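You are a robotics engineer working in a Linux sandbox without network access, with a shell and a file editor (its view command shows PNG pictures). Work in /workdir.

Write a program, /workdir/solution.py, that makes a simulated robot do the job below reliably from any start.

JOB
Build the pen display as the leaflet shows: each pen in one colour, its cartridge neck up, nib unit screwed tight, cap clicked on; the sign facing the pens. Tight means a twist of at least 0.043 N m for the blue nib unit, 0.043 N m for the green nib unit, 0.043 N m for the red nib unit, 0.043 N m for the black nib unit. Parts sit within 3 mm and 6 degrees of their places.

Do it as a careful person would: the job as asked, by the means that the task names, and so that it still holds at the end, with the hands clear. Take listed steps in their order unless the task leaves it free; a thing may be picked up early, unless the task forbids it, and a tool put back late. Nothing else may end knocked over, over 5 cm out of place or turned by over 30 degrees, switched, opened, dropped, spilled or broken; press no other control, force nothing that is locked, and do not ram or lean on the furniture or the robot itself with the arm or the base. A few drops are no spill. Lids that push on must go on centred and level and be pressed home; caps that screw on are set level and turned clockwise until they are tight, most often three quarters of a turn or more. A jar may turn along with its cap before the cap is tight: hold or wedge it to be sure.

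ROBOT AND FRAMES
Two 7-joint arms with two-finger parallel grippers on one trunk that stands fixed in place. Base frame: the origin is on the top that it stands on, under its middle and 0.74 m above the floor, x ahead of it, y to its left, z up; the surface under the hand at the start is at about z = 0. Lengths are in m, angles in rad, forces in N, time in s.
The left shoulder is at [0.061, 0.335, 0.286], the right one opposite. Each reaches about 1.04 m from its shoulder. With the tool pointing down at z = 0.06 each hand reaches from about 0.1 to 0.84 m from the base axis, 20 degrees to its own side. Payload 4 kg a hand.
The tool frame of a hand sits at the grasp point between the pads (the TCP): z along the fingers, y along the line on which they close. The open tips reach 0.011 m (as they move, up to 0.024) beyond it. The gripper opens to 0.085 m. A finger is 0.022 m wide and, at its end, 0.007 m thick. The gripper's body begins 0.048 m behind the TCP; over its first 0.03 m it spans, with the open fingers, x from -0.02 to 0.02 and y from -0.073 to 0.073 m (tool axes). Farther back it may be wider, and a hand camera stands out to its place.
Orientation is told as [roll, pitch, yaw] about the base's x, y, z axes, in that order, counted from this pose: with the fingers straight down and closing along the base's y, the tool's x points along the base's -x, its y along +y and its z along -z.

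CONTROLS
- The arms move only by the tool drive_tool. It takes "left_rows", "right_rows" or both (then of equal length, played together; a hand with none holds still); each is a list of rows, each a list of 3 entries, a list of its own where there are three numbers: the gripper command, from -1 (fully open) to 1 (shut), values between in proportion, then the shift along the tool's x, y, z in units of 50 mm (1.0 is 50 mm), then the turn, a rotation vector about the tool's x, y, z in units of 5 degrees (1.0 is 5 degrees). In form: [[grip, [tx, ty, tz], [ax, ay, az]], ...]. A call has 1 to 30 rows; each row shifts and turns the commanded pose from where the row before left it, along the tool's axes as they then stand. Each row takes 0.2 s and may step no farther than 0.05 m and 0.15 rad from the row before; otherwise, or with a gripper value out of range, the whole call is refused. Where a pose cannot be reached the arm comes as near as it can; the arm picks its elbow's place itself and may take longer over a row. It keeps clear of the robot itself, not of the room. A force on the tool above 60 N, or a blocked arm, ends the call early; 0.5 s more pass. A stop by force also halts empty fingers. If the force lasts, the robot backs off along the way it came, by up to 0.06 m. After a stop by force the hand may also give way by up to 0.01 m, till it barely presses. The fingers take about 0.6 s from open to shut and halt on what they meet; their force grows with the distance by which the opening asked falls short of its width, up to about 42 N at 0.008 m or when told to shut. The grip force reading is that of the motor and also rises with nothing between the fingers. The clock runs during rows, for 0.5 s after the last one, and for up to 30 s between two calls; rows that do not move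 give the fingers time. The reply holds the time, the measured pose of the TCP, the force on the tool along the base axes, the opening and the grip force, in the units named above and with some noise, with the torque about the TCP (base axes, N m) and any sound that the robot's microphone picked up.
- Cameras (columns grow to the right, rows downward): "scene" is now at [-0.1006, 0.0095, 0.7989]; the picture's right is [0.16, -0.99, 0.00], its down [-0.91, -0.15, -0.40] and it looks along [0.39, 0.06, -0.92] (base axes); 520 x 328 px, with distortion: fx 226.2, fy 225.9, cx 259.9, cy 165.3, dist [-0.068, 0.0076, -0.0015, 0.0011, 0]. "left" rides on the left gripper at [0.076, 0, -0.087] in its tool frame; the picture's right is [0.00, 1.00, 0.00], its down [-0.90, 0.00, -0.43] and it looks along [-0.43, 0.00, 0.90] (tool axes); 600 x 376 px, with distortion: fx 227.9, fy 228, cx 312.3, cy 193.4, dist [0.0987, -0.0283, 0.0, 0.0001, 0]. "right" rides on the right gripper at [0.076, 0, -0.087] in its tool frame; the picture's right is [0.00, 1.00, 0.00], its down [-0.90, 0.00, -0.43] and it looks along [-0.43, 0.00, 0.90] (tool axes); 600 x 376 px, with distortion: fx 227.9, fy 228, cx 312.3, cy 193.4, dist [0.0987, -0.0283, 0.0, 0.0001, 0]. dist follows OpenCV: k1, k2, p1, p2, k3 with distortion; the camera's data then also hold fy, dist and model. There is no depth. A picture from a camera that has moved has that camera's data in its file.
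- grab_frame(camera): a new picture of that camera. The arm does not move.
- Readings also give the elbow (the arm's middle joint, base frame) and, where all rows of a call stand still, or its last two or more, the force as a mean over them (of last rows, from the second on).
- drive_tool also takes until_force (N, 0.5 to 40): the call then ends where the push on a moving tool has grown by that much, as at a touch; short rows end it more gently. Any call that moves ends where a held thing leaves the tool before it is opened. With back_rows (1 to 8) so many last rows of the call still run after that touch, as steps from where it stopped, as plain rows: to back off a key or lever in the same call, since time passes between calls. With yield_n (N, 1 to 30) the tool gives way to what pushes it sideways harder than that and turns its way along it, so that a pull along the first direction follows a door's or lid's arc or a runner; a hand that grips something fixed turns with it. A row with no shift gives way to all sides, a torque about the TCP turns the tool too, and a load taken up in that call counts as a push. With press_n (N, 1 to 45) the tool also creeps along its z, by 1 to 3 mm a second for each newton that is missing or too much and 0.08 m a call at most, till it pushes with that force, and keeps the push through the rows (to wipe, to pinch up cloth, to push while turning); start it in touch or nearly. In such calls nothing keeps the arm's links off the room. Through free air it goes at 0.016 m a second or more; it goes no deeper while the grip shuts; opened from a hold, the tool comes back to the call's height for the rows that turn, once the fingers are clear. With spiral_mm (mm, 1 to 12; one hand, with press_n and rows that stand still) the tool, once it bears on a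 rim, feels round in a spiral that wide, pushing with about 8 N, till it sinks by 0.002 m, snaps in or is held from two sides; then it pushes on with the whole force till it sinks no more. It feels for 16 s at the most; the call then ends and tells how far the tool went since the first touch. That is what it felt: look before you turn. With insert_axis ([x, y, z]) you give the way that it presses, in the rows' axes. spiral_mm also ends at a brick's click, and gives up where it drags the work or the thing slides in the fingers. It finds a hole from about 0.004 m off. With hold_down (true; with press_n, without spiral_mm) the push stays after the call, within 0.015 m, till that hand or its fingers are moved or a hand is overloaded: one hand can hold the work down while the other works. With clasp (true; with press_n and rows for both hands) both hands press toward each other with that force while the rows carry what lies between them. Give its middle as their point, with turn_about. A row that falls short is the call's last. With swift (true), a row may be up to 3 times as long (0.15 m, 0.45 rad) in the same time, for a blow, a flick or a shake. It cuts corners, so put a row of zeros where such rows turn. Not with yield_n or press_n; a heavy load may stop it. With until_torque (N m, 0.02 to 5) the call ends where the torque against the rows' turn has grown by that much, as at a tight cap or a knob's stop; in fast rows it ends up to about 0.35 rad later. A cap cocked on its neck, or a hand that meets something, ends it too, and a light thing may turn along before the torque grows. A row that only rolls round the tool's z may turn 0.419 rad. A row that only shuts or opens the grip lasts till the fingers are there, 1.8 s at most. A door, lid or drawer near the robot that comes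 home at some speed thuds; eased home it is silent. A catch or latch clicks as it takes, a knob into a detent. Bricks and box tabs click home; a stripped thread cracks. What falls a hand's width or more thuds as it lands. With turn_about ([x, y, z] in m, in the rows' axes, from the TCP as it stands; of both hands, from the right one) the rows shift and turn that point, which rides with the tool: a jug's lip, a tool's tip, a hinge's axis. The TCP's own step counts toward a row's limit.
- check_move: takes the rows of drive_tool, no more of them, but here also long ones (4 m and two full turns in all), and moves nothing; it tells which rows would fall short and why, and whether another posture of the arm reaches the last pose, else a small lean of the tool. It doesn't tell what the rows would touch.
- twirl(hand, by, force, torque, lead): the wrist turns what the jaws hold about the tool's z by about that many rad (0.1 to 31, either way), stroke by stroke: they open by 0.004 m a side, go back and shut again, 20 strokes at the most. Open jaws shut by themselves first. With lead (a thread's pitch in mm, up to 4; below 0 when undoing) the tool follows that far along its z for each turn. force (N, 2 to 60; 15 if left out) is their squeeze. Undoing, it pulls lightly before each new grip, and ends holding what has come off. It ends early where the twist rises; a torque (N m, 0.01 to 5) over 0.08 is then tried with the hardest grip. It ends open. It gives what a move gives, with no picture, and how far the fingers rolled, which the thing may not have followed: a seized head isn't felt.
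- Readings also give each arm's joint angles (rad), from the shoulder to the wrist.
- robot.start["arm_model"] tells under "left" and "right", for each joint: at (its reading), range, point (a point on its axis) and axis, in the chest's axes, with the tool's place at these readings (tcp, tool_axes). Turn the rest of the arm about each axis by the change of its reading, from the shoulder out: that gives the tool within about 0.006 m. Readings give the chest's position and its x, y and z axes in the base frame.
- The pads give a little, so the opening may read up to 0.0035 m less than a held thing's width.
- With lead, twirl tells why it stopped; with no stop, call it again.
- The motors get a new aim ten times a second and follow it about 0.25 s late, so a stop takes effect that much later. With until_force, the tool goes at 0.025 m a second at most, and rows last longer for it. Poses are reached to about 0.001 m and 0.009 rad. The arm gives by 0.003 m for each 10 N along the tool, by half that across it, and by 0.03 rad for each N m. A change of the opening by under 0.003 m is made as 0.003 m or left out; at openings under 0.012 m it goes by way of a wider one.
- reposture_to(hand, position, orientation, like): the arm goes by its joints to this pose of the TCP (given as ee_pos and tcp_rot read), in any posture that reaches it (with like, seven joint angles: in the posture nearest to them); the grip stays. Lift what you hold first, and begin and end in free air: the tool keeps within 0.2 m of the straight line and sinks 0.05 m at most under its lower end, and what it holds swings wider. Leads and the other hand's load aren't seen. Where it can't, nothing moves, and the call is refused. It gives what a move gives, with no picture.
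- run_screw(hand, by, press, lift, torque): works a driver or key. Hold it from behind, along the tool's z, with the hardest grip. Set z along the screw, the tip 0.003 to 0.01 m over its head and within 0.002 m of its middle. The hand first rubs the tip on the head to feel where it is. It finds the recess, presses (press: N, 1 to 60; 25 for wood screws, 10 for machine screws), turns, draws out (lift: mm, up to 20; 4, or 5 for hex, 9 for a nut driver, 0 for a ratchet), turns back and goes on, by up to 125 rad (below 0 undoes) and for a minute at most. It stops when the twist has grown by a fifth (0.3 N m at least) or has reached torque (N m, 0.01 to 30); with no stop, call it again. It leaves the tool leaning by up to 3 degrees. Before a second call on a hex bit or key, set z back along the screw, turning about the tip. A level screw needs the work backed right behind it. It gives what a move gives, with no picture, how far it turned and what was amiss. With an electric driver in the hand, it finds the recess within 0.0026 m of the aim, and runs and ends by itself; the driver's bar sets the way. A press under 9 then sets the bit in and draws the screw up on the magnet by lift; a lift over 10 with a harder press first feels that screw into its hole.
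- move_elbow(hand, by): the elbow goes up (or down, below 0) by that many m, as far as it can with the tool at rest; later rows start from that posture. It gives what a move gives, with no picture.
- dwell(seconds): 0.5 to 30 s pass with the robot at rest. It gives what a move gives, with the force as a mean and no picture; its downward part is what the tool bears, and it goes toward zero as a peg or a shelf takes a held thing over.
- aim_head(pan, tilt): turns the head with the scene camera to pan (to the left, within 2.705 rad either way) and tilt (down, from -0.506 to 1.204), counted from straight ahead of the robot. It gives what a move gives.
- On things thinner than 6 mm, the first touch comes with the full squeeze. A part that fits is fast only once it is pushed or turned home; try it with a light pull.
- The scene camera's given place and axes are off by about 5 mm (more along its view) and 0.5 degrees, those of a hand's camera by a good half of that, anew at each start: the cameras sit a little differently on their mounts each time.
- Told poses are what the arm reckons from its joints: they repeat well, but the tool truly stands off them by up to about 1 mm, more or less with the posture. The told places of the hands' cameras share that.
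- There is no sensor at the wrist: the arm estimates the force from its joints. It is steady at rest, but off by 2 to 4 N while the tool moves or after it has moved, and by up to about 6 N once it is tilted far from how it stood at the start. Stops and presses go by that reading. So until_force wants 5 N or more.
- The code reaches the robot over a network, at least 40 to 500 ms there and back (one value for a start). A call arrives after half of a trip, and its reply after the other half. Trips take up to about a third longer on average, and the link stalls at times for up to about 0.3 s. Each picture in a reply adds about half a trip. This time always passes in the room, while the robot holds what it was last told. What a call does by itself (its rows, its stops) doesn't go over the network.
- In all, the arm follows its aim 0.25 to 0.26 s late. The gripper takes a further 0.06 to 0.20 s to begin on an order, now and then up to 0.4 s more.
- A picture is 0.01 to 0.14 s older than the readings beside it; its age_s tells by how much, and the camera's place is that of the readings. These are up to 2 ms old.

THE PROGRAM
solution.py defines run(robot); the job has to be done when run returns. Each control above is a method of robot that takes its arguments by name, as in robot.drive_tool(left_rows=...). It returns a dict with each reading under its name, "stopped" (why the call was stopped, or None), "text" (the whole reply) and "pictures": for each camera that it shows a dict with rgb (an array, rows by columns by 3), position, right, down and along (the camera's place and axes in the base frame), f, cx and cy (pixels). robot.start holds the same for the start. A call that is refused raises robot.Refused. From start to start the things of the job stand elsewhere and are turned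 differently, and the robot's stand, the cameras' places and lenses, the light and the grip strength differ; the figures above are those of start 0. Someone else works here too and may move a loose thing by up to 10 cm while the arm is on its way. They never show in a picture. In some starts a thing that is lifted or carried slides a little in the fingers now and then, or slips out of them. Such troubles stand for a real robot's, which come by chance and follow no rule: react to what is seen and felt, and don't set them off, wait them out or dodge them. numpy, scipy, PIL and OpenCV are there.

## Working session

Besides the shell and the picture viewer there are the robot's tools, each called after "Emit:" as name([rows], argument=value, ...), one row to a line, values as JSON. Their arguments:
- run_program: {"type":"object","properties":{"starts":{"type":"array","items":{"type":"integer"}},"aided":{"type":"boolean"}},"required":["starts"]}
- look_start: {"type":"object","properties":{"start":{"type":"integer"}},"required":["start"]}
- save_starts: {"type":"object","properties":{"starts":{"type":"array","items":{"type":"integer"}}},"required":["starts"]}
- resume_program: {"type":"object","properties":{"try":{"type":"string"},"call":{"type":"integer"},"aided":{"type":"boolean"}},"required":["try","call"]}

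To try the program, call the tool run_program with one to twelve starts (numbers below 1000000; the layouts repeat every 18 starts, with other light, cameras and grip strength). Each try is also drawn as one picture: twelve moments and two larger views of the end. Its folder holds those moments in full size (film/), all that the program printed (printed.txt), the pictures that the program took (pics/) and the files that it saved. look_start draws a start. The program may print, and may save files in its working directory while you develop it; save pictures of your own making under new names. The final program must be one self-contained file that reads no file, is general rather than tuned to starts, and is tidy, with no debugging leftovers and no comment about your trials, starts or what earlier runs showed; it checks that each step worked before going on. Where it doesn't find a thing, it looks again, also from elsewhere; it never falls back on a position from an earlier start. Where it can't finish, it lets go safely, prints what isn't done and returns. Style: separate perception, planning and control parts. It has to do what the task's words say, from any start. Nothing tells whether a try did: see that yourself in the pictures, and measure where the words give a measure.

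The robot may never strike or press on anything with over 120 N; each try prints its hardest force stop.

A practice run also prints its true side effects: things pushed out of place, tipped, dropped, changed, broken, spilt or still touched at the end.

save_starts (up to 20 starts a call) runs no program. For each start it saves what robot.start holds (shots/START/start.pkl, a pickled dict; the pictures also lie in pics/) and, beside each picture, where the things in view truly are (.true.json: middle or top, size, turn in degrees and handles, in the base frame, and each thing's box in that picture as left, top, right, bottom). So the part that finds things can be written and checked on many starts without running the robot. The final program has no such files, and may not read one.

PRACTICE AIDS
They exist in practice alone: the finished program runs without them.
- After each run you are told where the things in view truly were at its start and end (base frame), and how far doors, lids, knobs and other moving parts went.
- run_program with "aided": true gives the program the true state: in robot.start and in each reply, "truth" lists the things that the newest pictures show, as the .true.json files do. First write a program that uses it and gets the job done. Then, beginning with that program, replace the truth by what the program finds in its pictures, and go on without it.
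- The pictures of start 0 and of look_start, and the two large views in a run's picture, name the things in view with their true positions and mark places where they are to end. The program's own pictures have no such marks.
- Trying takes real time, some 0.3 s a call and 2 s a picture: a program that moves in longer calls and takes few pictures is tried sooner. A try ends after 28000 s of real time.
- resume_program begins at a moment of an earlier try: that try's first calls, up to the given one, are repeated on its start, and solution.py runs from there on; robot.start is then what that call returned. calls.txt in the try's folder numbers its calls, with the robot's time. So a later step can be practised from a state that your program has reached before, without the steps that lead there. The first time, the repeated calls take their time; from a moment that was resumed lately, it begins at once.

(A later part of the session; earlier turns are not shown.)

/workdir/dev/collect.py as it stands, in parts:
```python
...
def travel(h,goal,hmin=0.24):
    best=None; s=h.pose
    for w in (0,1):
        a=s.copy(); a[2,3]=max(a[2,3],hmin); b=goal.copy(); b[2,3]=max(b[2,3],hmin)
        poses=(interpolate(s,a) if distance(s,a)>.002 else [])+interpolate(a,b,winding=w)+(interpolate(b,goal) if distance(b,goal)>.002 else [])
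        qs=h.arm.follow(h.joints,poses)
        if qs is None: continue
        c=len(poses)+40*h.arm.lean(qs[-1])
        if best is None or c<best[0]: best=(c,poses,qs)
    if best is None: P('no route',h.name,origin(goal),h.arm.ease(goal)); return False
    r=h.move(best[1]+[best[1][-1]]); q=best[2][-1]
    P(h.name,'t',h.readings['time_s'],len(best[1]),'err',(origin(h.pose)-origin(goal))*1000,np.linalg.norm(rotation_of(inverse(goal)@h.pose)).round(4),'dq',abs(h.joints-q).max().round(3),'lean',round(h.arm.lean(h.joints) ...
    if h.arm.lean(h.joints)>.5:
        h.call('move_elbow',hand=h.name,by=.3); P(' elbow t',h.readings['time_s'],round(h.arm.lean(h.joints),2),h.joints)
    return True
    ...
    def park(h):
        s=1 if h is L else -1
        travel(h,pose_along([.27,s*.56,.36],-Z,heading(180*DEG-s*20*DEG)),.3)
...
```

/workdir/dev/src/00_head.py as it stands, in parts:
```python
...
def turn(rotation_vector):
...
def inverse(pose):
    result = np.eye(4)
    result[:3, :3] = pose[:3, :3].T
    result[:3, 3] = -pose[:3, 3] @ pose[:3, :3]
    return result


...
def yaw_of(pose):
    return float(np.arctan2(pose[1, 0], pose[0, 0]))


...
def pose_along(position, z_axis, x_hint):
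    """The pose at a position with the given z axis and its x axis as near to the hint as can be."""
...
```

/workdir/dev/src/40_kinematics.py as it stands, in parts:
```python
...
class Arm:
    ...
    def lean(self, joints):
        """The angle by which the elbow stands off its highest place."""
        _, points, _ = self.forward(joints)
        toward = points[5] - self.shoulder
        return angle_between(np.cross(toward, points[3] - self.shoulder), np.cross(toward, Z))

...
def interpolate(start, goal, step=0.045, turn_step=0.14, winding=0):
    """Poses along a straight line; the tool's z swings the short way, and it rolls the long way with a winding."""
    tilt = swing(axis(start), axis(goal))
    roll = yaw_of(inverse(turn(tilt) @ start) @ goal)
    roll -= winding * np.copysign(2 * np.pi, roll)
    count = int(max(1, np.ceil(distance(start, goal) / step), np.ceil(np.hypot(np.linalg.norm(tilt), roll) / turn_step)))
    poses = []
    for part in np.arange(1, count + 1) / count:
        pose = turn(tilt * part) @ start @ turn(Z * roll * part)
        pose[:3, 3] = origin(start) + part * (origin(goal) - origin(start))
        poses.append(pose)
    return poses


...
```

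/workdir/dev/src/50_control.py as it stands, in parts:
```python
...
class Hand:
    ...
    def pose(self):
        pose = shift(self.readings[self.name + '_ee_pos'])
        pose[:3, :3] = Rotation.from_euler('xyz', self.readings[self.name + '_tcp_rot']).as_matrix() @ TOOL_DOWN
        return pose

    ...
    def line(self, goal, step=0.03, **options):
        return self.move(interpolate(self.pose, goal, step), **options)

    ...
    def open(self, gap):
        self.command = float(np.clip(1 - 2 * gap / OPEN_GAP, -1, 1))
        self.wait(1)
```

Emit:
run_program(starts=[0,1], aided=true)

```text
start 0: the program ran to its end; ended at 165 s after 80 calls; force stops 0; side effects: none; picture: runs/010_start0/film.png
truly, at the start (base frame, m): pen stand middle [0.296, -0.034, 0.015], turned -153.0 degrees; blue pen barrel middle [0.335, 0.205, 0.049], turned -90.0 degrees; blue ink cartridge middle [0.283, 0.255, 0.043], turned -90.0 degrees; green pen barrel middle [0.335, 0.305, 0.049], turned -90.0 degrees; green ink cartridge middle [0.283, 0.155, 0.043], turned -90.0 degrees; red pen barrel middle [0.335, 0.155, 0.049], turned -90.0 degrees; red ink cartridge middle [0.283, 0.305, 0.043], turned -90.0 degrees; black pen barrel middle [0.335, 0.255, 0.049], turned -90.0 degrees; black ink cartridge middle [0.283, 0.205, 0.043], turned -90.0 degrees; purple ink bottle middle [0.358, -0.313, 0.041], turned 37.0 degrees; orange ink bottle middle [0.402, -0.251, 0.041], turned -132.0 degrees; pen sign middle [0.393, 0.23, 0.061], turned -90.0 degrees; blue nib unit middle [0.219, -0.221, 0.006], turned -37.0 degrees; blue pen cap middle [0.326, -0.129, 0.009], turned 128.0 degrees; green nib unit middle [0.246, -0.311, 0.014], turned -150.0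 degrees; green pen cap middle [0.304, -0.332, 0.021], turned 115.0 degrees
truly, at the end (base frame, m): pen stand middle [0.296, -0.034, 0.015], turned -153.0 degrees; orange ink bottle middle [0.402, -0.251, 0.041], turned -132.0 degrees; blue nib unit middle [0.219, -0.221, 0.006], turned -37.0 degrees; blue pen cap middle [0.326, -0.129, 0.009], turned 128.0 degrees; black nib unit middle [0.285, -0.184, 0.006], turned -110.0 degrees; black pen cap middle [0.483, -0.136, 0.009], turned 46.0 degrees; peg board middle [0.335, -0.3, 0.012], turned -90.0 degrees; pen leaflet middle [0.587, -0.044, 0.133], turned -81.0 degrees

start 1: the program ran to its end; ended at 152 s after 65 calls; force stops 0; side effects: none; picture: runs/010_start1/film.png
truly, at the start (base frame, m): pen stand middle [0.198, 0.124, 0.015], turned 5.0 degrees; blue pen barrel middle [0.235, 0.305, 0.049], turned -90.0 degrees; blue ink cartridge middle [0.183, 0.355, 0.043], turned -90.0 degrees; green pen barrel middle [0.235, 0.405, 0.049], turned -90.0 degrees; red pen barrel middle [0.235, 0.255, 0.049], turned -90.0 degrees; red ink cartridge middle [0.183, 0.405, 0.043], turned -90.0 degrees; black pen barrel middle [0.235, 0.355, 0.049], turned -90.0 degrees; black ink cartridge middle [0.183, 0.305, 0.043], turned -90.0 degrees; purple ink bottle middle [0.307, -0.211, 0.041], turned -153.0 degrees; orange ink bottle middle [0.357, -0.099, 0.016], turned 90.0 degrees; pen sign middle [0.293, 0.33, 0.061], turned -90.0 degrees; blue nib unit middle [0.317, -0.301, 0.018], turned 29.0 degrees; blue pen cap middle [0.191, -0.112, 0.021], turned 42.0 degrees; green nib unit middle [0.181, -0.258, 0.018], turned -128.0 degrees; green pen cap middle [0.159, -0.169, 0.021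], turned 130.0 degrees; red nib unit middle [0.271, -0.063, 0.006], turned -127.0 degrees
truly, at the end (base frame, m): pen stand middle [0.198, 0.124, 0.015], turned 5.0 degrees; purple ink bottle middle [0.307, -0.211, 0.041], turned -153.0 degrees; orange ink bottle middle [0.357, -0.099, 0.016], turned 90.0 degrees; blue nib unit middle [0.317, -0.301, 0.018], turned 29.0 degrees; blue pen cap middle [0.191, -0.112, 0.021], turned 42.0 degrees; green nib unit middle [0.181, -0.258, 0.018], turned -128.0 degrees; green pen cap middle [0.159, -0.169, 0.021], turned 130.0 degrees; red nib unit middle [0.271, -0.063, 0.006], turned -127.0 degrees; red pen cap middle [0.275, -0.318, 0.017], turned -41.0 degrees; black nib unit middle [0.135, -0.266, 0.006], turned -161.0 degrees; black pen cap middle [0.271, -0.268, 0.021], turned -113.0 degrees; peg board middle [0.235, -0.2, 0.012], turned -90.0 degrees; pen leaflet middle [0.518, 0.095, 0.133], turned -90.0 degrees; teal t-shirt middle [0.463, -0.336, 0.036], its own corners (two of the hem, then the upper outer ends) [[0.384, -0.34, 0.005], [0.456, -0.332, 0.005], [0.512, -0.434, 0.005], [0.408, -0.259, 0.005]], the middle of its top edge [0.547, -0.358, 0.009], 20% lying open; returns basket middle [0.46, -0.345, 0.02], turned -90.0 degrees
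```

```bash
cd /workdir; cat runs/010_start0/log.txt | cut -c1-200; tail -2 runs/010_start1/log.txt; grep -c skip runs/010_start1/log.txt; grep "no route" runs/010_start1/log.txt; ls -la runs/010_start0 runs/010_start0/pics | head -30; df -h /workdir
cat > dev/sheet.py <<'EOF'
import sys,pickle,numpy as np,cv2,glob
# sheet.py start scale cols idx...
d=pickle.load(open(sorted(glob.glob(f'/workdir/runs/*_start{sys.argv[1]}/data.pkl'))[-1],'rb')); sc=float(sys.argv[2]); cols=int(sys.argv[3])
idx=list(map(int,sys.argv[4:])) or [i for i,p in enumerate(d['pics']) if p['tag']!='away']
ims=[]
for i in idx:
    p=d['pics'][i]; im=cv2.resize(np.ascontiguousarray(p['pic']['rgb'][:,:,::-1]),None,fx=sc,fy=sc,interpolation=cv2.INTER_AREA if sc<1 else cv2.INTER_CUBIC)
    cv2.putText(im,f"{i} {p['cam'][0]} {p['tag']}",(4,14),0,0.45,(0,255,255),1); ims.append(im)
while len(ims)%cols: ims.append(np.zeros_like(ims[0]))
cv2.imwrite('/workdir/pics/a.png',np.vstack([np.hstack(ims[i:i+cols]) for i in range(0,len(ims),cols)]))
EOF
python dev/sheet.py 0 0.55 5
```

```text
right t 12.6 43 err [ 0.9  0.1 -0.1] 0.0061 dq 0.149 lean 0.0 [-1.309  0.012 -0.476  1.679  0.002  1.45  -1.955] None []
left t 14.6 6 err [ 0.048 -0.4   -0.152] 0.0053 dq 0.007 lean 0.28 [ 0.318  0.353 -0.71   1.684  0.11   1.267  2.101] None []
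left t 16.9 7 err [-0.611  0.496  0.225] 0.008 dq 0.024 lean 0.0 [-0.251  0.01  -0.527  2.016 -0.096  1.251  2.902] None []
left t 27.6 47 err [-0.461 -0.211  0.5  ] 0.0047 dq 0.025 lean 0.04 [-0.353  0.253  0.157  1.792 -0.065  1.435 -2.585] None []
left t 33.3 24 err [0.036 0.055 0.962] 0.0047 dq 0.04 lean 0.03 [-0.124 -0.117 -0.159  2.084 -0.103  0.962  0.005] None []
left t 35.5 7 err [-0.194  0.     2.136] 0.0073 dq 0.012 lean 0.23 [ 0.408  0.293 -0.653  1.689  0.394  1.129 -1.187] None []
left t 37.4 5 err [-0.333  0.9   -0.137] 0.005 dq 0.024 lean 0.26 [ 0.867  0.515 -0.496  1.979  0.78   0.782 -1.885] None []
left t 41.4 16 err [-0.3    0.05   0.114] 0.0097 dq 0.015 lean 0.16 [ 0.691  0.431 -0.328  1.915  0.159  0.771 -2.667] None []
left t 50.5 38 err [-0.341  0.1   -0.534] 0.0071 dq 0.016 lean 0.91 [ 0.394  0.88  -1.297  1.927  1.108  1.222  0.998] None []
 elbow t 53.4 0.08 [ 1.058  0.457 -0.147  1.948  0.34   0.703  1.696]
left t 57.3 15 err [-0.6   -0.579 -0.118] 0.004 dq 0.014 lean 0.04 [ 1.068  0.429  0.112  1.766 -0.124  0.885  0.674] None []
left t 60.9 14 err [ 0.398  0.4   -0.375] 0.0067 dq 0.047 lean 0.0 [ 0.38   0.105  0.009  2.229 -0.024  0.855  2.784] None []
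left t 64.5 14 err [ 0.3   -0.683  0.783] 0.0047 dq 0.026 lean 0.0 [0.586 0.171 0.033 2.143 0.073 0.871 0.97 ] None []
left t 67.6 11 err [ 0.263  0.781 -0.804] 0.0042 dq 0.024 lean 0.01 [ 0.52   0.052  0.161  2.271 -0.01   0.707 -0.007] None []
left t 73.5 25 err [-0.303 -0.664  1.272] 0.0036 dq 0.028 lean 0.1 [ 0.913  0.342 -0.225  1.742  0.67   0.766  1.943] None []
left t 78.0 18 err [1.7   0.568 0.25 ] 0.005 dq 0.022 lean 0.07 [-0.031  0.066  0.805  1.749  0.148  1.143  2.356] None []
left t 85.8 32 err [ 0.3 -0.3  0.8] 0.0043 dq 0.085 lean 0.03 [-0.04  -0.028  0.778  1.707  0.023  1.456 -1.981] None []
right t 89.2 13 err [ 1.348 -0.7   -0.152] 0.0022 dq 0.036 lean 1.22 [-1.47  -0.88  -1.382  1.674 -0.848  1.794 -3.044] None []
 elbow t 90.1 1.19 [-1.466 -0.864 -1.403  1.672 -0.836  1.777 -3.058]
right t 92.3 7 err [-0.311 -0.696  0.225] 0.0035 dq 0.038 lean 0.87 [-1.635 -0.585 -1.251  2.007 -0.532  1.531 -2.576] None []
 elbow t 94.0 0.42 [-1.504 -0.274 -1.459  2.005 -0.326  1.34  -2.964]
right t 96.5 7 err [-0.061  0.111 -0.2  ] 0.0028 dq 0.081 lean 0.66 [-2.803 -0.524 -1.855  1.763 -0.368  1.564 -2.054] None []
 elbow t 98.0 0.43 [-2.964 -0.389 -2.171  1.768 -0.244  1.494 -2.241]
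right t 103.6 24 err [0.836 0.345 0.562] 0.0026 dq 0.277 lean 0.06 [-2.339  0.131 -2.412  2.07   0.031  0.953 -0.096] None []
right t 106.0 7 err [-0.094  0.     1.536] 0.0082 dq 0.213 lean 0.21 [-1.871 -0.269 -2.609  1.688  0.017  1.068 -0.777] None []
right t 107.8 5 err [-0.033  0.3    0.463] 0.0083 dq 0.041 lean 0.23 [-1.648 -0.391 -2.615  2.178  0.112  0.464 -1.105] None []
right t 111.9 16 err [ 0.1    0.05  -0.386] 0.0042 dq 0.007 lean 0.33 [-1.813 -0.396 -2.381  2.065 -0.449  0.803 -1.868] None []
right t 121.0 38 err [-0.441 -0.6    0.766] 0.0083 dq 0.388 lean 0.22 [-1.716 -0.377 -2.632  2.14  -0.066  0.565  2.243] None []
right t 124.8 15 err [ 0.     0.179 -0.418] 0.0062 dq 0.045 lean 0.34 [-1.747 -0.408 -2.381  1.918 -0.438  0.916  1.161] None []
right t 132.6 31 err [ 0.494  0.532 -0.962] 0.0022 dq 0.005 lean 1.22 [-2.386 -1.084 -1.571  1.995 -0.942  1.292 -1.129] None []
 elbow t 135.4 0.25 [-2.916 -0.504 -2.681  2.012 -0.072  0.77  -2.033]
right t 138.9 13 err [ 0.06  -0.163 -0.515] 0.0048 dq 0.273 lean 0.27 [-2.815 -0.239 -2.217  2.416 -0.351  0.623 -0.293] None []
right t 142.5 14 err [-0.375 -0.492  0.353] 0.0057 dq 0.093 lean 0.36 [-2.382 -0.33  -2.112  2.372 -0.405  0.661 -1.897] None []
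right t 144.6 6 err [1.275 0.173 0.274] 0.0054 dq 0.022 lean 0.4 [-2.29  -0.351 -2.026  2.246 -0.476  0.78  -2.283] None []
right t 146.9 7 err [-0.992  0.129 -0.093] 0.0017 dq 0.045 lean 0.37 [-2.185 -0.361 -2.129  2.445 -0.332  0.642 -2.093] None []
right t 149.2 7 err [ 0.343 -0.001 -0.374] 0.0038 dq 0.063 lean 0.41 [-2.327 -0.473 -2.302  2.023 -0.384  0.857 -1.737] None []
right t 151.7 8 err [-0.187  0.412  0.097] 0.0032 dq 0.062 lean 0.3 [-1.866 -0.347 -2.337  2.44  -0.272  0.595 -2.208] None []
right t 157.5 25 err [ 0.767  0.016 -0.067] 0.0053 dq 0.009 lean 0.22 [-2.164 -0.316 -2.536  2.36  -0.407  0.51   0.808] None []
right t 162.4 20 err [-0.96  -0.557  0.243] 0.0028 dq 0.066 lean 0.58 [-1.691 -0.661 -2.155  2.053 -0.482  0.815 -1.541] None []
 elbow t 164.7 0.11 [-2.238 -0.473 -2.951  2.07   0.143  0.707 -2.183]
10 25 real 128.89744663238525 from 1798425539.6848457
['pen stand', 'blue pen barrel', 'blue ink cartridge', 'green pen barrel', 'green ink cartridge', 'red pen barrel', 'red ink cartridge', 'black pen barrel', 'black ink cartridge', 'purple ink bottle',
10 27 real 121.38530421257019 from 1798425539.65951
['pen stand', 'blue pen barrel', 'blue ink cartridge', 'green pen barrel', 'red pen barrel', 'red ink cartridge', 'black pen barrel', 'black ink cartridge', 'purple ink bottle', 'orange ink bottle', 'pen sign', 'blue nib unit', 'blue pen cap', 'green nib unit', 'green pen cap', 'red nib unit', 'red pen cap', 'black pen cap', 'pen leaflet', 'blue cloth', 'peg board', 'teal t-shirt', 'barrel rack', 'returns basket', 'green ink cartridge', 'black nib unit', 'green plug']
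3
no route left [0.282 0.03  0.263] 0.12963745857363854
no route left [0.282 0.235 0.263] 0.13579735082011332
runs/010_start0:
total 24656
drwxr-xr-x  4 agent agent     4096 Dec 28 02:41 .
drwxr-xr-x 12 agent agent     4096 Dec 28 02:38 ..
-rw-r--r--  1 agent agent     1700 Jan  1  1970 calls.txt
-rw-r--r--  1 agent agent 24182539 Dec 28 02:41 data.pkl
drwxr-xr-x  2 agent agent     4096 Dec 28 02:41 film
-rw-r--r--  1 agent agent  1009841 Jan  1  1970 film.png
-rw-r--r--  1 agent agent     5218 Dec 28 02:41 log.txt
drwxr-xr-x  2 agent agent     4096 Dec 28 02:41 pics
-rw-r--r--  1 agent agent        0 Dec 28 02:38 printed.txt
-rw-r--r--  1 agent agent    20669 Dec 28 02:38 solution.py

runs/010_start0/pics:
total 12152
drwxr-xr-x 2 agent agent   4096 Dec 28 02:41 .
drwxr-xr-x 4 agent agent   4096 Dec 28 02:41 ..
-rw-r--r-- 1 agent agent    271 Jan  1  1970 000_left.json
-rw-r--r-- 1 agent agent 375884 Jan  1  1970 000_left.png
-rw-r--r-- 1 agent agent    269 Jan  1  1970 000_right.json
-rw-r--r-- 1 agent agent 347347 Jan  1  1970 000_right.png
-rw-r--r-- 1 agent agent    277 Jan  1  1970 000_scene.json
-rw-r--r-- 1 agent agent 255007 Jan  1  1970 000_scene.png
-rw-r--r-- 1 agent agent    275 Jan  1  1970 002_scene.json
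-rw-r--r-- 1 agent agent 195014 Jan  1  1970 002_scene.png
-rw-r--r-- 1 agent agent    270 Jan  1  1970 008_left.json
-rw-r--r-- 1 agent agent 364675 Jan  1  1970 008_left.png
-rw-r--r-- 1 agent agent    273 Jan  1  1970 010_left.json
-rw-r--r-- 1 agent agent 361706 Jan  1  1970 010_left.png
-rw-r--r-- 1 agent agent    275 Jan  1  1970 014_left.json
Filesystem      Size  Used Avail Use% Mounted on
/dev/vda        252G  1.7G   80G   3% /
```

View /workdir/pics/a.png

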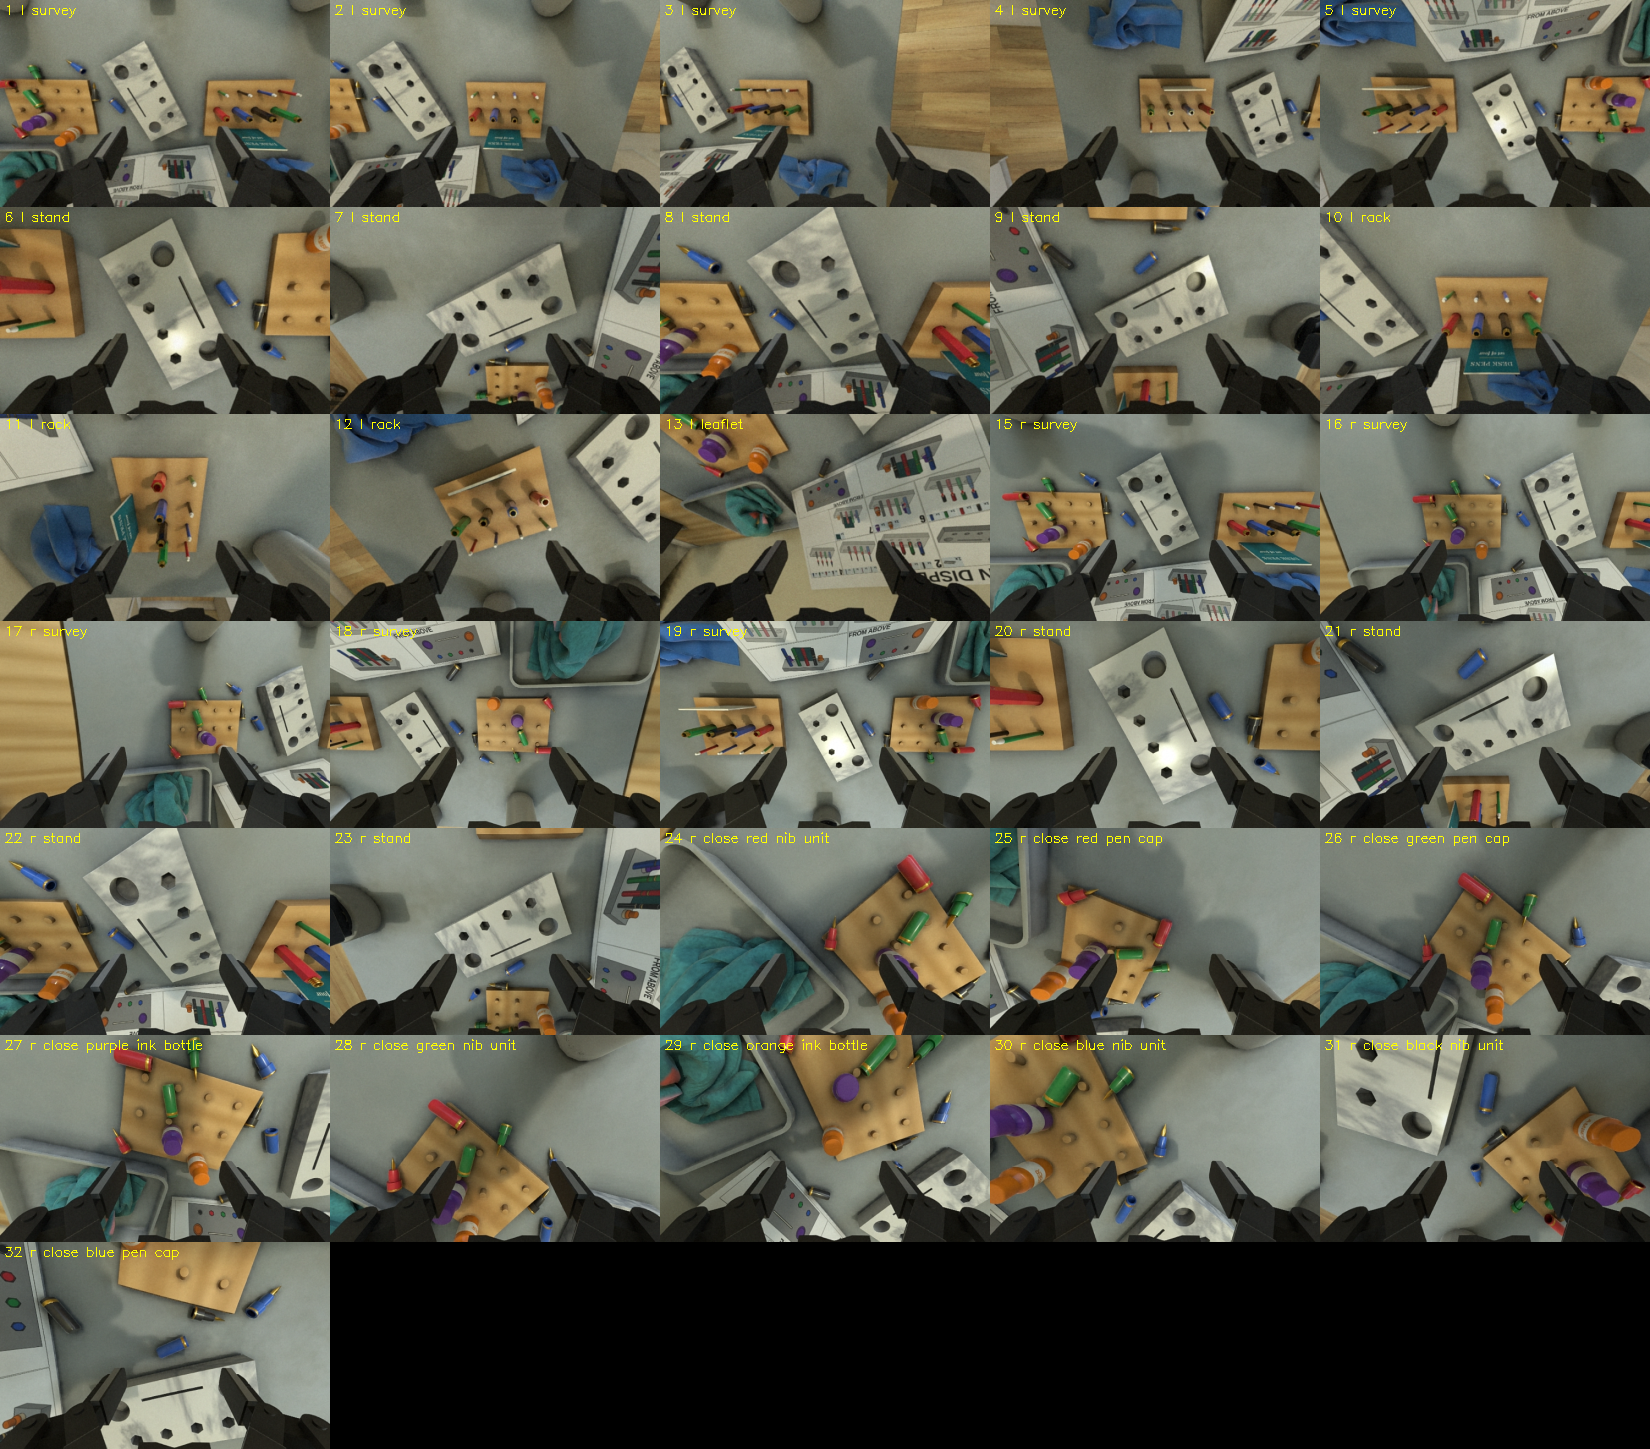

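```bash
cd /workdir; cut -c1-190 runs/010_start1/log.txt | head -20; python - <<'EOF'
import pickle,numpy as np
for s in range(18):
    d=pickle.load(open(f'shots/{s}/start.pkl','rb'))
    print(s,d['left_ee_pos'],d['left_tcp_rot'],d['left_joint angles'],d['right_ee_pos'],d['right_joint angles'],d['chest position'])
d=pickle.load(open('runs/010_start1/data.pkl','rb'))
for n,t in d['truth'].items():
    if 'nib' not in n and 'cap' not in n and 'cartr' not in n: print({k:v for k,v in t.items() if k!='box'})
EOF
```

```text
right t 13.2 44 err [-1.2  0.   0.5] 0.0054 dq 0.058 lean 0.03 [-0.183 -0.024  0.639  1.707  0.019  1.456 -1.974] None []
no route left [0.282 0.03  0.263] 0.12963745857363854
no route left [0.282 0.235 0.263] 0.13579735082011332
left t 15.0 5 err [-0.661 -0.511  0.2  ] 0.0032 dq 0.004 lean 0.15 [-0.082  0.269  0.504  1.801 -0.129  1.447 -2.482] None []
left t 20.8 24 err [0.136 0.855 0.162] 0.0024 dq 0.012 lean 0.02 [ 0.171 -0.12   0.108  2.093 -0.065  0.956 -0.038] None []
left t 23.2 7 err [ 0.506 -0.8   -0.064] 0.0062 dq 0.018 lean 0.12 [ 0.644  0.264 -0.344  1.686  0.297  1.108 -1.093] None []
skip stand left
left t 27.0 14 err [0.6   0.75  0.014] 0.0043 dq 0.017 lean 0.02 [ 0.599  0.052 -0.258  2.438 -0.04   0.606 -2.391] None []
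left t 36.4 38 err [0.059 0.2   0.266] 0.0038 dq 0.045 lean 0.03 [ 1.178  0.133 -0.134  2.477  0.37   0.518  1.508] None []
left t 40.4 15 err [-0.3    0.021 -0.018] 0.0076 dq 0.022 lean 0.01 [ 0.908  0.045 -0.059  2.306 -0.07   0.716  0.653] None []
skip rack left
left t 42.8 7 err [0.2   0.517 0.983] 0.0052 dq 0.037 lean 0.06 [ 0.705 -0.164  0.291  2.478  0.154  0.86   1.052] None []
skip rack left
left t 47.5 17 err [-0.203 -0.964 -0.728] 0.0039 dq 0.016 lean 0.02 [ 1.077  0.335 -0.012  1.751  0.578  0.726  2.014] None []
left t 52.3 18 err [ 0.     0.168 -0.65 ] 0.0072 dq 0.039 lean 0.12 [0.176 0.084 1.038 1.754 0.124 1.145 2.384] None []
left t 60.3 32 err [ 0.3 -0.4  0.3] 0.0037 dq 0.011 lean 0.07 [ 0.279 -0.059  1.072  1.716  0.051  1.452 -2.009] None []
right t 70.5 44 err [1.448 0.3   2.248] 0.0053 dq 0.047 lean 0.0 [ 0.867  0.269  0.037  1.695 -0.12   1.278  2.349] None []
right t 73.0 7 err [-0.111 -0.296 -0.075] 0.0027 dq 0.032 lean 0.0 [ 0.503 -0.012  0.222  2.04  -0.096  1.244  2.904] None []
right t 84.0 47 err [-0.461 -0.589 -1.1  ] 0.0071 dq 0.103 lean 0.38 [ 0.286  0.37   1.037  1.812 -0.255  1.487 -2.279] None []
right t 89.8 24 err [-0.364  0.845  0.862] 0.0024 dq 0.004 lean 0.13 [ 0.7   -0.166  0.553  2.107  0.047  0.953 -0.175] None []
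0 [0.4488, 0.0983, 0.3085] [0.0, 0.002, 0.0] [0.133, 0.419, -0.614, 1.403, 0.239, 1.396, 2.391] [0.4517, -0.3025, 0.3128] [-0.813, 0.628, -1.517, 1.578, 0.628, 1.532, 2.423] [-0.0001, -0.0003, 0.2858]
1 [0.447, 0.4399, 0.3526] [0.0, 0.0, 0.002] [0.077, 0.22, 0.461, 1.478, -0.098, 1.466, -2.759] [0.3759, -0.0203, 0.2775] [0.738, 0.347, -0.051, 1.529, 0.017, 1.265, 2.351] [-0.0001, -0.0001, 0.2859]
2 [0.5428, -0.0294, 0.3045] [0.0, 0.0, 0.0] [0.658, 0.754, 0.058, 0.749, -0.04, 1.641, 2.522] [0.4813, -0.5784, 0.2749] [-0.208, 0.478, 0.529, 1.388, -0.241, 1.339, -2.4] [-0.0, -0.0001, 0.2858]
3 [0.3758, -0.0192, 0.2717] [0.0, 0.0, 0.0] [0.702, 0.426, -0.199, 1.442, 0.086, 1.283, 2.234] [0.4103, -0.6306, 0.2699] [-0.593, 0.393, 0.175, 1.489, -0.07, 1.265, -2.365] [-0.0001, 0.0, 0.2859]
4 [0.537, -0.0825, 0.3241] [0.0, 0.0, 0.0] [0.709, 0.892, -0.009, 0.41, 0.007, 1.84, 2.429] [0.4398, -0.4918, 0.3477] [0.239, 0.297, 0.89, 1.473, -0.23, 1.478, -2.492] [0.0001, 0.0001, 0.2859]
5 [0.3761, 0.0011, 0.2772] [-0.002, 0.0, 0.0] [0.599, 0.398, -0.3, 1.478, 0.119, 1.283, 2.231] [0.4238, -0.341, 0.3527] [-1.011, 0.525, -1.574, 1.552, 0.527, 1.59, 2.588] [0.0001, -0.0, 0.286]
6 [0.5434, -0.0085, 0.3193] [0.0, 0.0, 0.0] [0.504, 0.737, -0.286, 0.761, 0.192, 1.663, 2.44] [0.4225, -0.6226, 0.2602] [-0.553, 0.412, 0.19, 1.494, -0.08, 1.244, -2.388] [0.0, 0.0, 0.2858]
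7 [0.5432, 0.008, 0.2895] [0.0, 0.0, 0.002] [0.464, 0.707, -0.291, 0.915, 0.188, 1.543, 2.447] [0.457, -0.4423, 0.2708] [0.534, 0.456, 1.199, 1.672, -0.436, 1.318, -2.398] [0.0, 0.0, 0.2858]
8 [0.433, 0.1547, 0.2913] [0.0, 0.0, 0.0] [-0.021, 0.33, -0.625, 1.581, 0.199, 1.295, 2.508] [0.4541, -0.2987, 0.2668] [-0.77, 0.597, -1.361, 1.679, 0.597, 1.363, 2.454] [0.0, 0.0001, 0.2858]
9 [0.4128, 0.2024, 0.3184] [0.0, -0.002, 0.0] [-0.108, 0.204, -0.557, 1.627, 0.112, 1.34, 2.677] [0.426, -0.173, 0.3005] [-0.187, 0.323, -0.796, 1.597, 0.236, 1.321, 2.499] [0.0001, -0.0001, 0.2859]
10 [0.538, 0.0757, 0.2905] [0.002, 0.0, 0.0] [0.255, 0.623, -0.464, 1.103, 0.267, 1.473, 2.473] [0.4374, -0.4928, 0.3098] [0.126, 0.288, 0.719, 1.573, -0.192, 1.354, -2.527] [-0.0001, 0.0, 0.2859]
11 [0.543, 0.0188, 0.3238] [0.0, 0.002, 0.0] [0.456, 0.688, -0.288, 0.838, 0.18, 1.637, 2.475] [0.4733, -0.5278, 0.3105] [0.005, 0.405, 0.691, 1.415, -0.257, 1.412, -2.454] [0.0001, -0.0, 0.2858]
12 [0.4699, 0.2726, 0.3212] [0.0, 0.0, 0.0] [-0.606, 0.475, -1.159, 1.491, 0.435, 1.461, 2.581] [0.4492, -0.0992, 0.2722] [0.176, 0.426, -0.534, 1.496, 0.222, 1.281, 2.407] [-0.0001, -0.0, 0.2855]
13 [0.3755, -0.0213, 0.2586] [0.0, 0.002, 0.002] [0.801, 0.431, -0.054, 1.466, 0.023, 1.246, 2.283] [0.4716, -0.5859, 0.2698] [-0.258, 0.466, 0.476, 1.414, -0.215, 1.314, -2.395] [0.0, -0.0, 0.2858]
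14 [0.5429, -0.0252, 0.3056] [0.0, 0.0, 0.0] [0.529, 0.766, -0.293, 0.75, 0.202, 1.646, 2.412] [0.418, -0.5386, 0.2996] [-0.065, 0.29, 0.625, 1.587, -0.173, 1.319, -2.431] [-0.0, -0.0001, 0.2859]
15 [0.5389, 0.0703, 0.3174] [-0.002, 0.0, 0.003] [0.251, 0.632, -0.52, 1.011, 0.297, 1.564, 2.452] [0.51, -0.4601, 0.3095] [0.335, 0.513, 1.037, 1.389, -0.44, 1.48, -2.459] [-0.0002, -0.0, 0.2858]
16 [0.3726, -0.0494, 0.2594] [0.002, 0.0, -0.002] [1.037, 0.473, 0.25, 1.403, -0.117, 1.281, 2.363] [0.4513, -0.5079, 0.2948] [0.075, 0.344, 0.71, 1.55, -0.229, 1.332, -2.482] [-0.0002, -0.0, 0.2856]
17 [0.3738, -0.0429, 0.3451] [0.0, 0.0, 0.0] [0.86, 0.424, -0.016, 1.192, 0.005, 1.524, 2.267] [0.4584, -0.5969, 0.2552] [-0.326, 0.457, 0.412, 1.463, -0.187, 1.258, -2.382] [-0.0001, -0.0001, 0.2857]
{'name': 'pen stand', 'centre': [0.198, 0.124, 0.015], 'size': [0.24, 0.12, 0.03], 'yaw': 5.0, 'tilt': 0, 'foot_top_z': [0.0, 0.03]}
{'name': 'blue pen barrel', 'centre': [0.235, 0.305, 0.049], 'size': [0.017, 0.02, 0.086], 'yaw': -90.0, 'tilt': 0, 'foot_top_z': [0.006, 0.092]}
{'name': 'green pen barrel', 'centre': [0.235, 0.405, 0.049], 'size': [0.017, 0.02, 0.086], 'yaw': -90.0, 'tilt': 0, 'foot_top_z': [0.006, 0.092]}
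{'name': 'red pen barrel', 'centre': [0.235, 0.255, 0.049], 'size': [0.017, 0.02, 0.086], 'yaw': -90.0, 'tilt': 0, 'foot_top_z': [0.006, 0.092]}
{'name': 'black pen barrel', 'centre': [0.235, 0.355, 0.049], 'size': [0.017, 0.02, 0.086], 'yaw': -90.0, 'tilt': 0, 'foot_top_z': [0.006, 0.092]}
{'name': 'purple ink bottle', 'centre': [0.307, -0.211, 0.041], 'size': [0.034, 0.034, 0.058], 'yaw': -153.0, 'tilt': 0, 'foot_top_z': [0.012, 0.07]}
{'name': 'orange ink bottle', 'centre': [0.357, -0.099, 0.016], 'size': [0.034, 0.034, 0.058], 'yaw': 90.0, 'tilt': 91, 'foot_top_z': [-0.003, 0.036]}
{'name': 'pen sign', 'centre': [0.293, 0.33, 0.061], 'size': [0.09, 0.003, 0.11], 'yaw': -90.0, 'tilt': 0, 'foot_top_z': [0.006, 0.116]}
{'name': 'pen leaflet', 'centre': [0.518, 0.095, 0.133], 'size': [0.42, 0.193, 0.265], 'yaw': -90.0, 'tilt': 0, 'foot_top_z': [0.0, 0.265]}
{'name': 'blue cloth', 'centre': [0.45, 0.451, 0.021], 'corners': [[0.394, 0.538, 0.035], [0.396, 0.323, 0.001], [0.485, 0.319, 0.001], [0.548, 0.495, 0.004]], 'top_z': 0.078, 'own_corners': [[0.483, 0.55, 0.001], [0.423, 0.454, 0.001], [0.396, 0.323, 0.001], [0.548, 0.495, 0.004]], 'lies_open': 0.24}
{'name': 'peg board', 'centre': [0.235, -0.2, 0.012], 'size': [0.21, 0.16, 0.024], 'yaw': -90.0, 'tilt': 0, 'foot_top_z': [0.0, 0.024]}
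{'name': 'teal t-shirt', 'centre': [0.463, -0.336, 0.036], 'corners': [[0.362, -0.285, 0.008], [0.511, -0.453, 0.012], [0.563, -0.37, 0.006], [0.392, -0.236, 0.008]], 'top_z': 0.115, 'own_corners': [[0.384, -0.34, 0.005], [0.456, -0.332, 0.005], [0.512, -0.434, 0.005], [0.408, -0.259, 0.005]], 'lies_open': 0.2, 'neck': [0.547, -0.358, 0.009]}
{'name': 'barrel rack', 'centre': [0.235, 0.33, 0.012], 'size': [0.21, 0.16, 0.024], 'yaw': -90.0, 'tilt': 0, 'foot_top_z': [0.0, 0.024]}
{'name': 'returns basket', 'centre': [0.46, -0.345, 0.02], 'size': [0.3, 0.23, 0.04], 'yaw': -90.0, 'tilt': 0, 'foot_top_z': [0.0, 0.04]}
{'name': 'green plug', 'centre': [0.23, -0.727, 0.006], 'size': [0.012, 0.012, 0.052], 'yaw': 0.0, 'tilt': 90, 'foot_top_z': [0.0, 0.012]}
```

```bash
cd /workdir; python - <<'EOF'
s=open('dev/src/40_kinematics.py').read()
s=s.replace("""    roll = yaw_of(inverse(turn(tilt) @ start) @ goal)
    roll -= winding * np.copysign(2 * np.pi, roll)
""","""    roll = yaw_of(inverse(turn(tilt) @ start) @ goal) + 2 * np.pi * winding
""").replace("the tool's z swings the short way, and it rolls the long way with a winding.","the tool's z swings the short way, and a winding adds a full roll about it.")
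open('dev/src/40_kinematics.py','w').write(s)
s=open('dev/collect.py').read()
s=s.replace("for w in (0,1):","for w in (0,1,-1):").replace("c=len(poses)+40*h.arm.lean(qs[-1])","c=len(poses)+60*h.arm.lean(qs[-1])+25*max(0,abs(qs[-1][[0,2,4]]).max()-1.3)")
s=s.replace("    park(R)\n    st=","    for h in (L,R): h.line(pose_along([.38,h.pose[1,3],.36],-Z,-X),.045)\n    park(R)\n    st=")
open('dev/collect.py','w').write(s)
EOF
cat dev/src/00_head.py dev/src/10_shapes.py dev/src/40_kinematics.py dev/src/50_control.py dev/collect.py > solution.py
```

```text
(no output)
```

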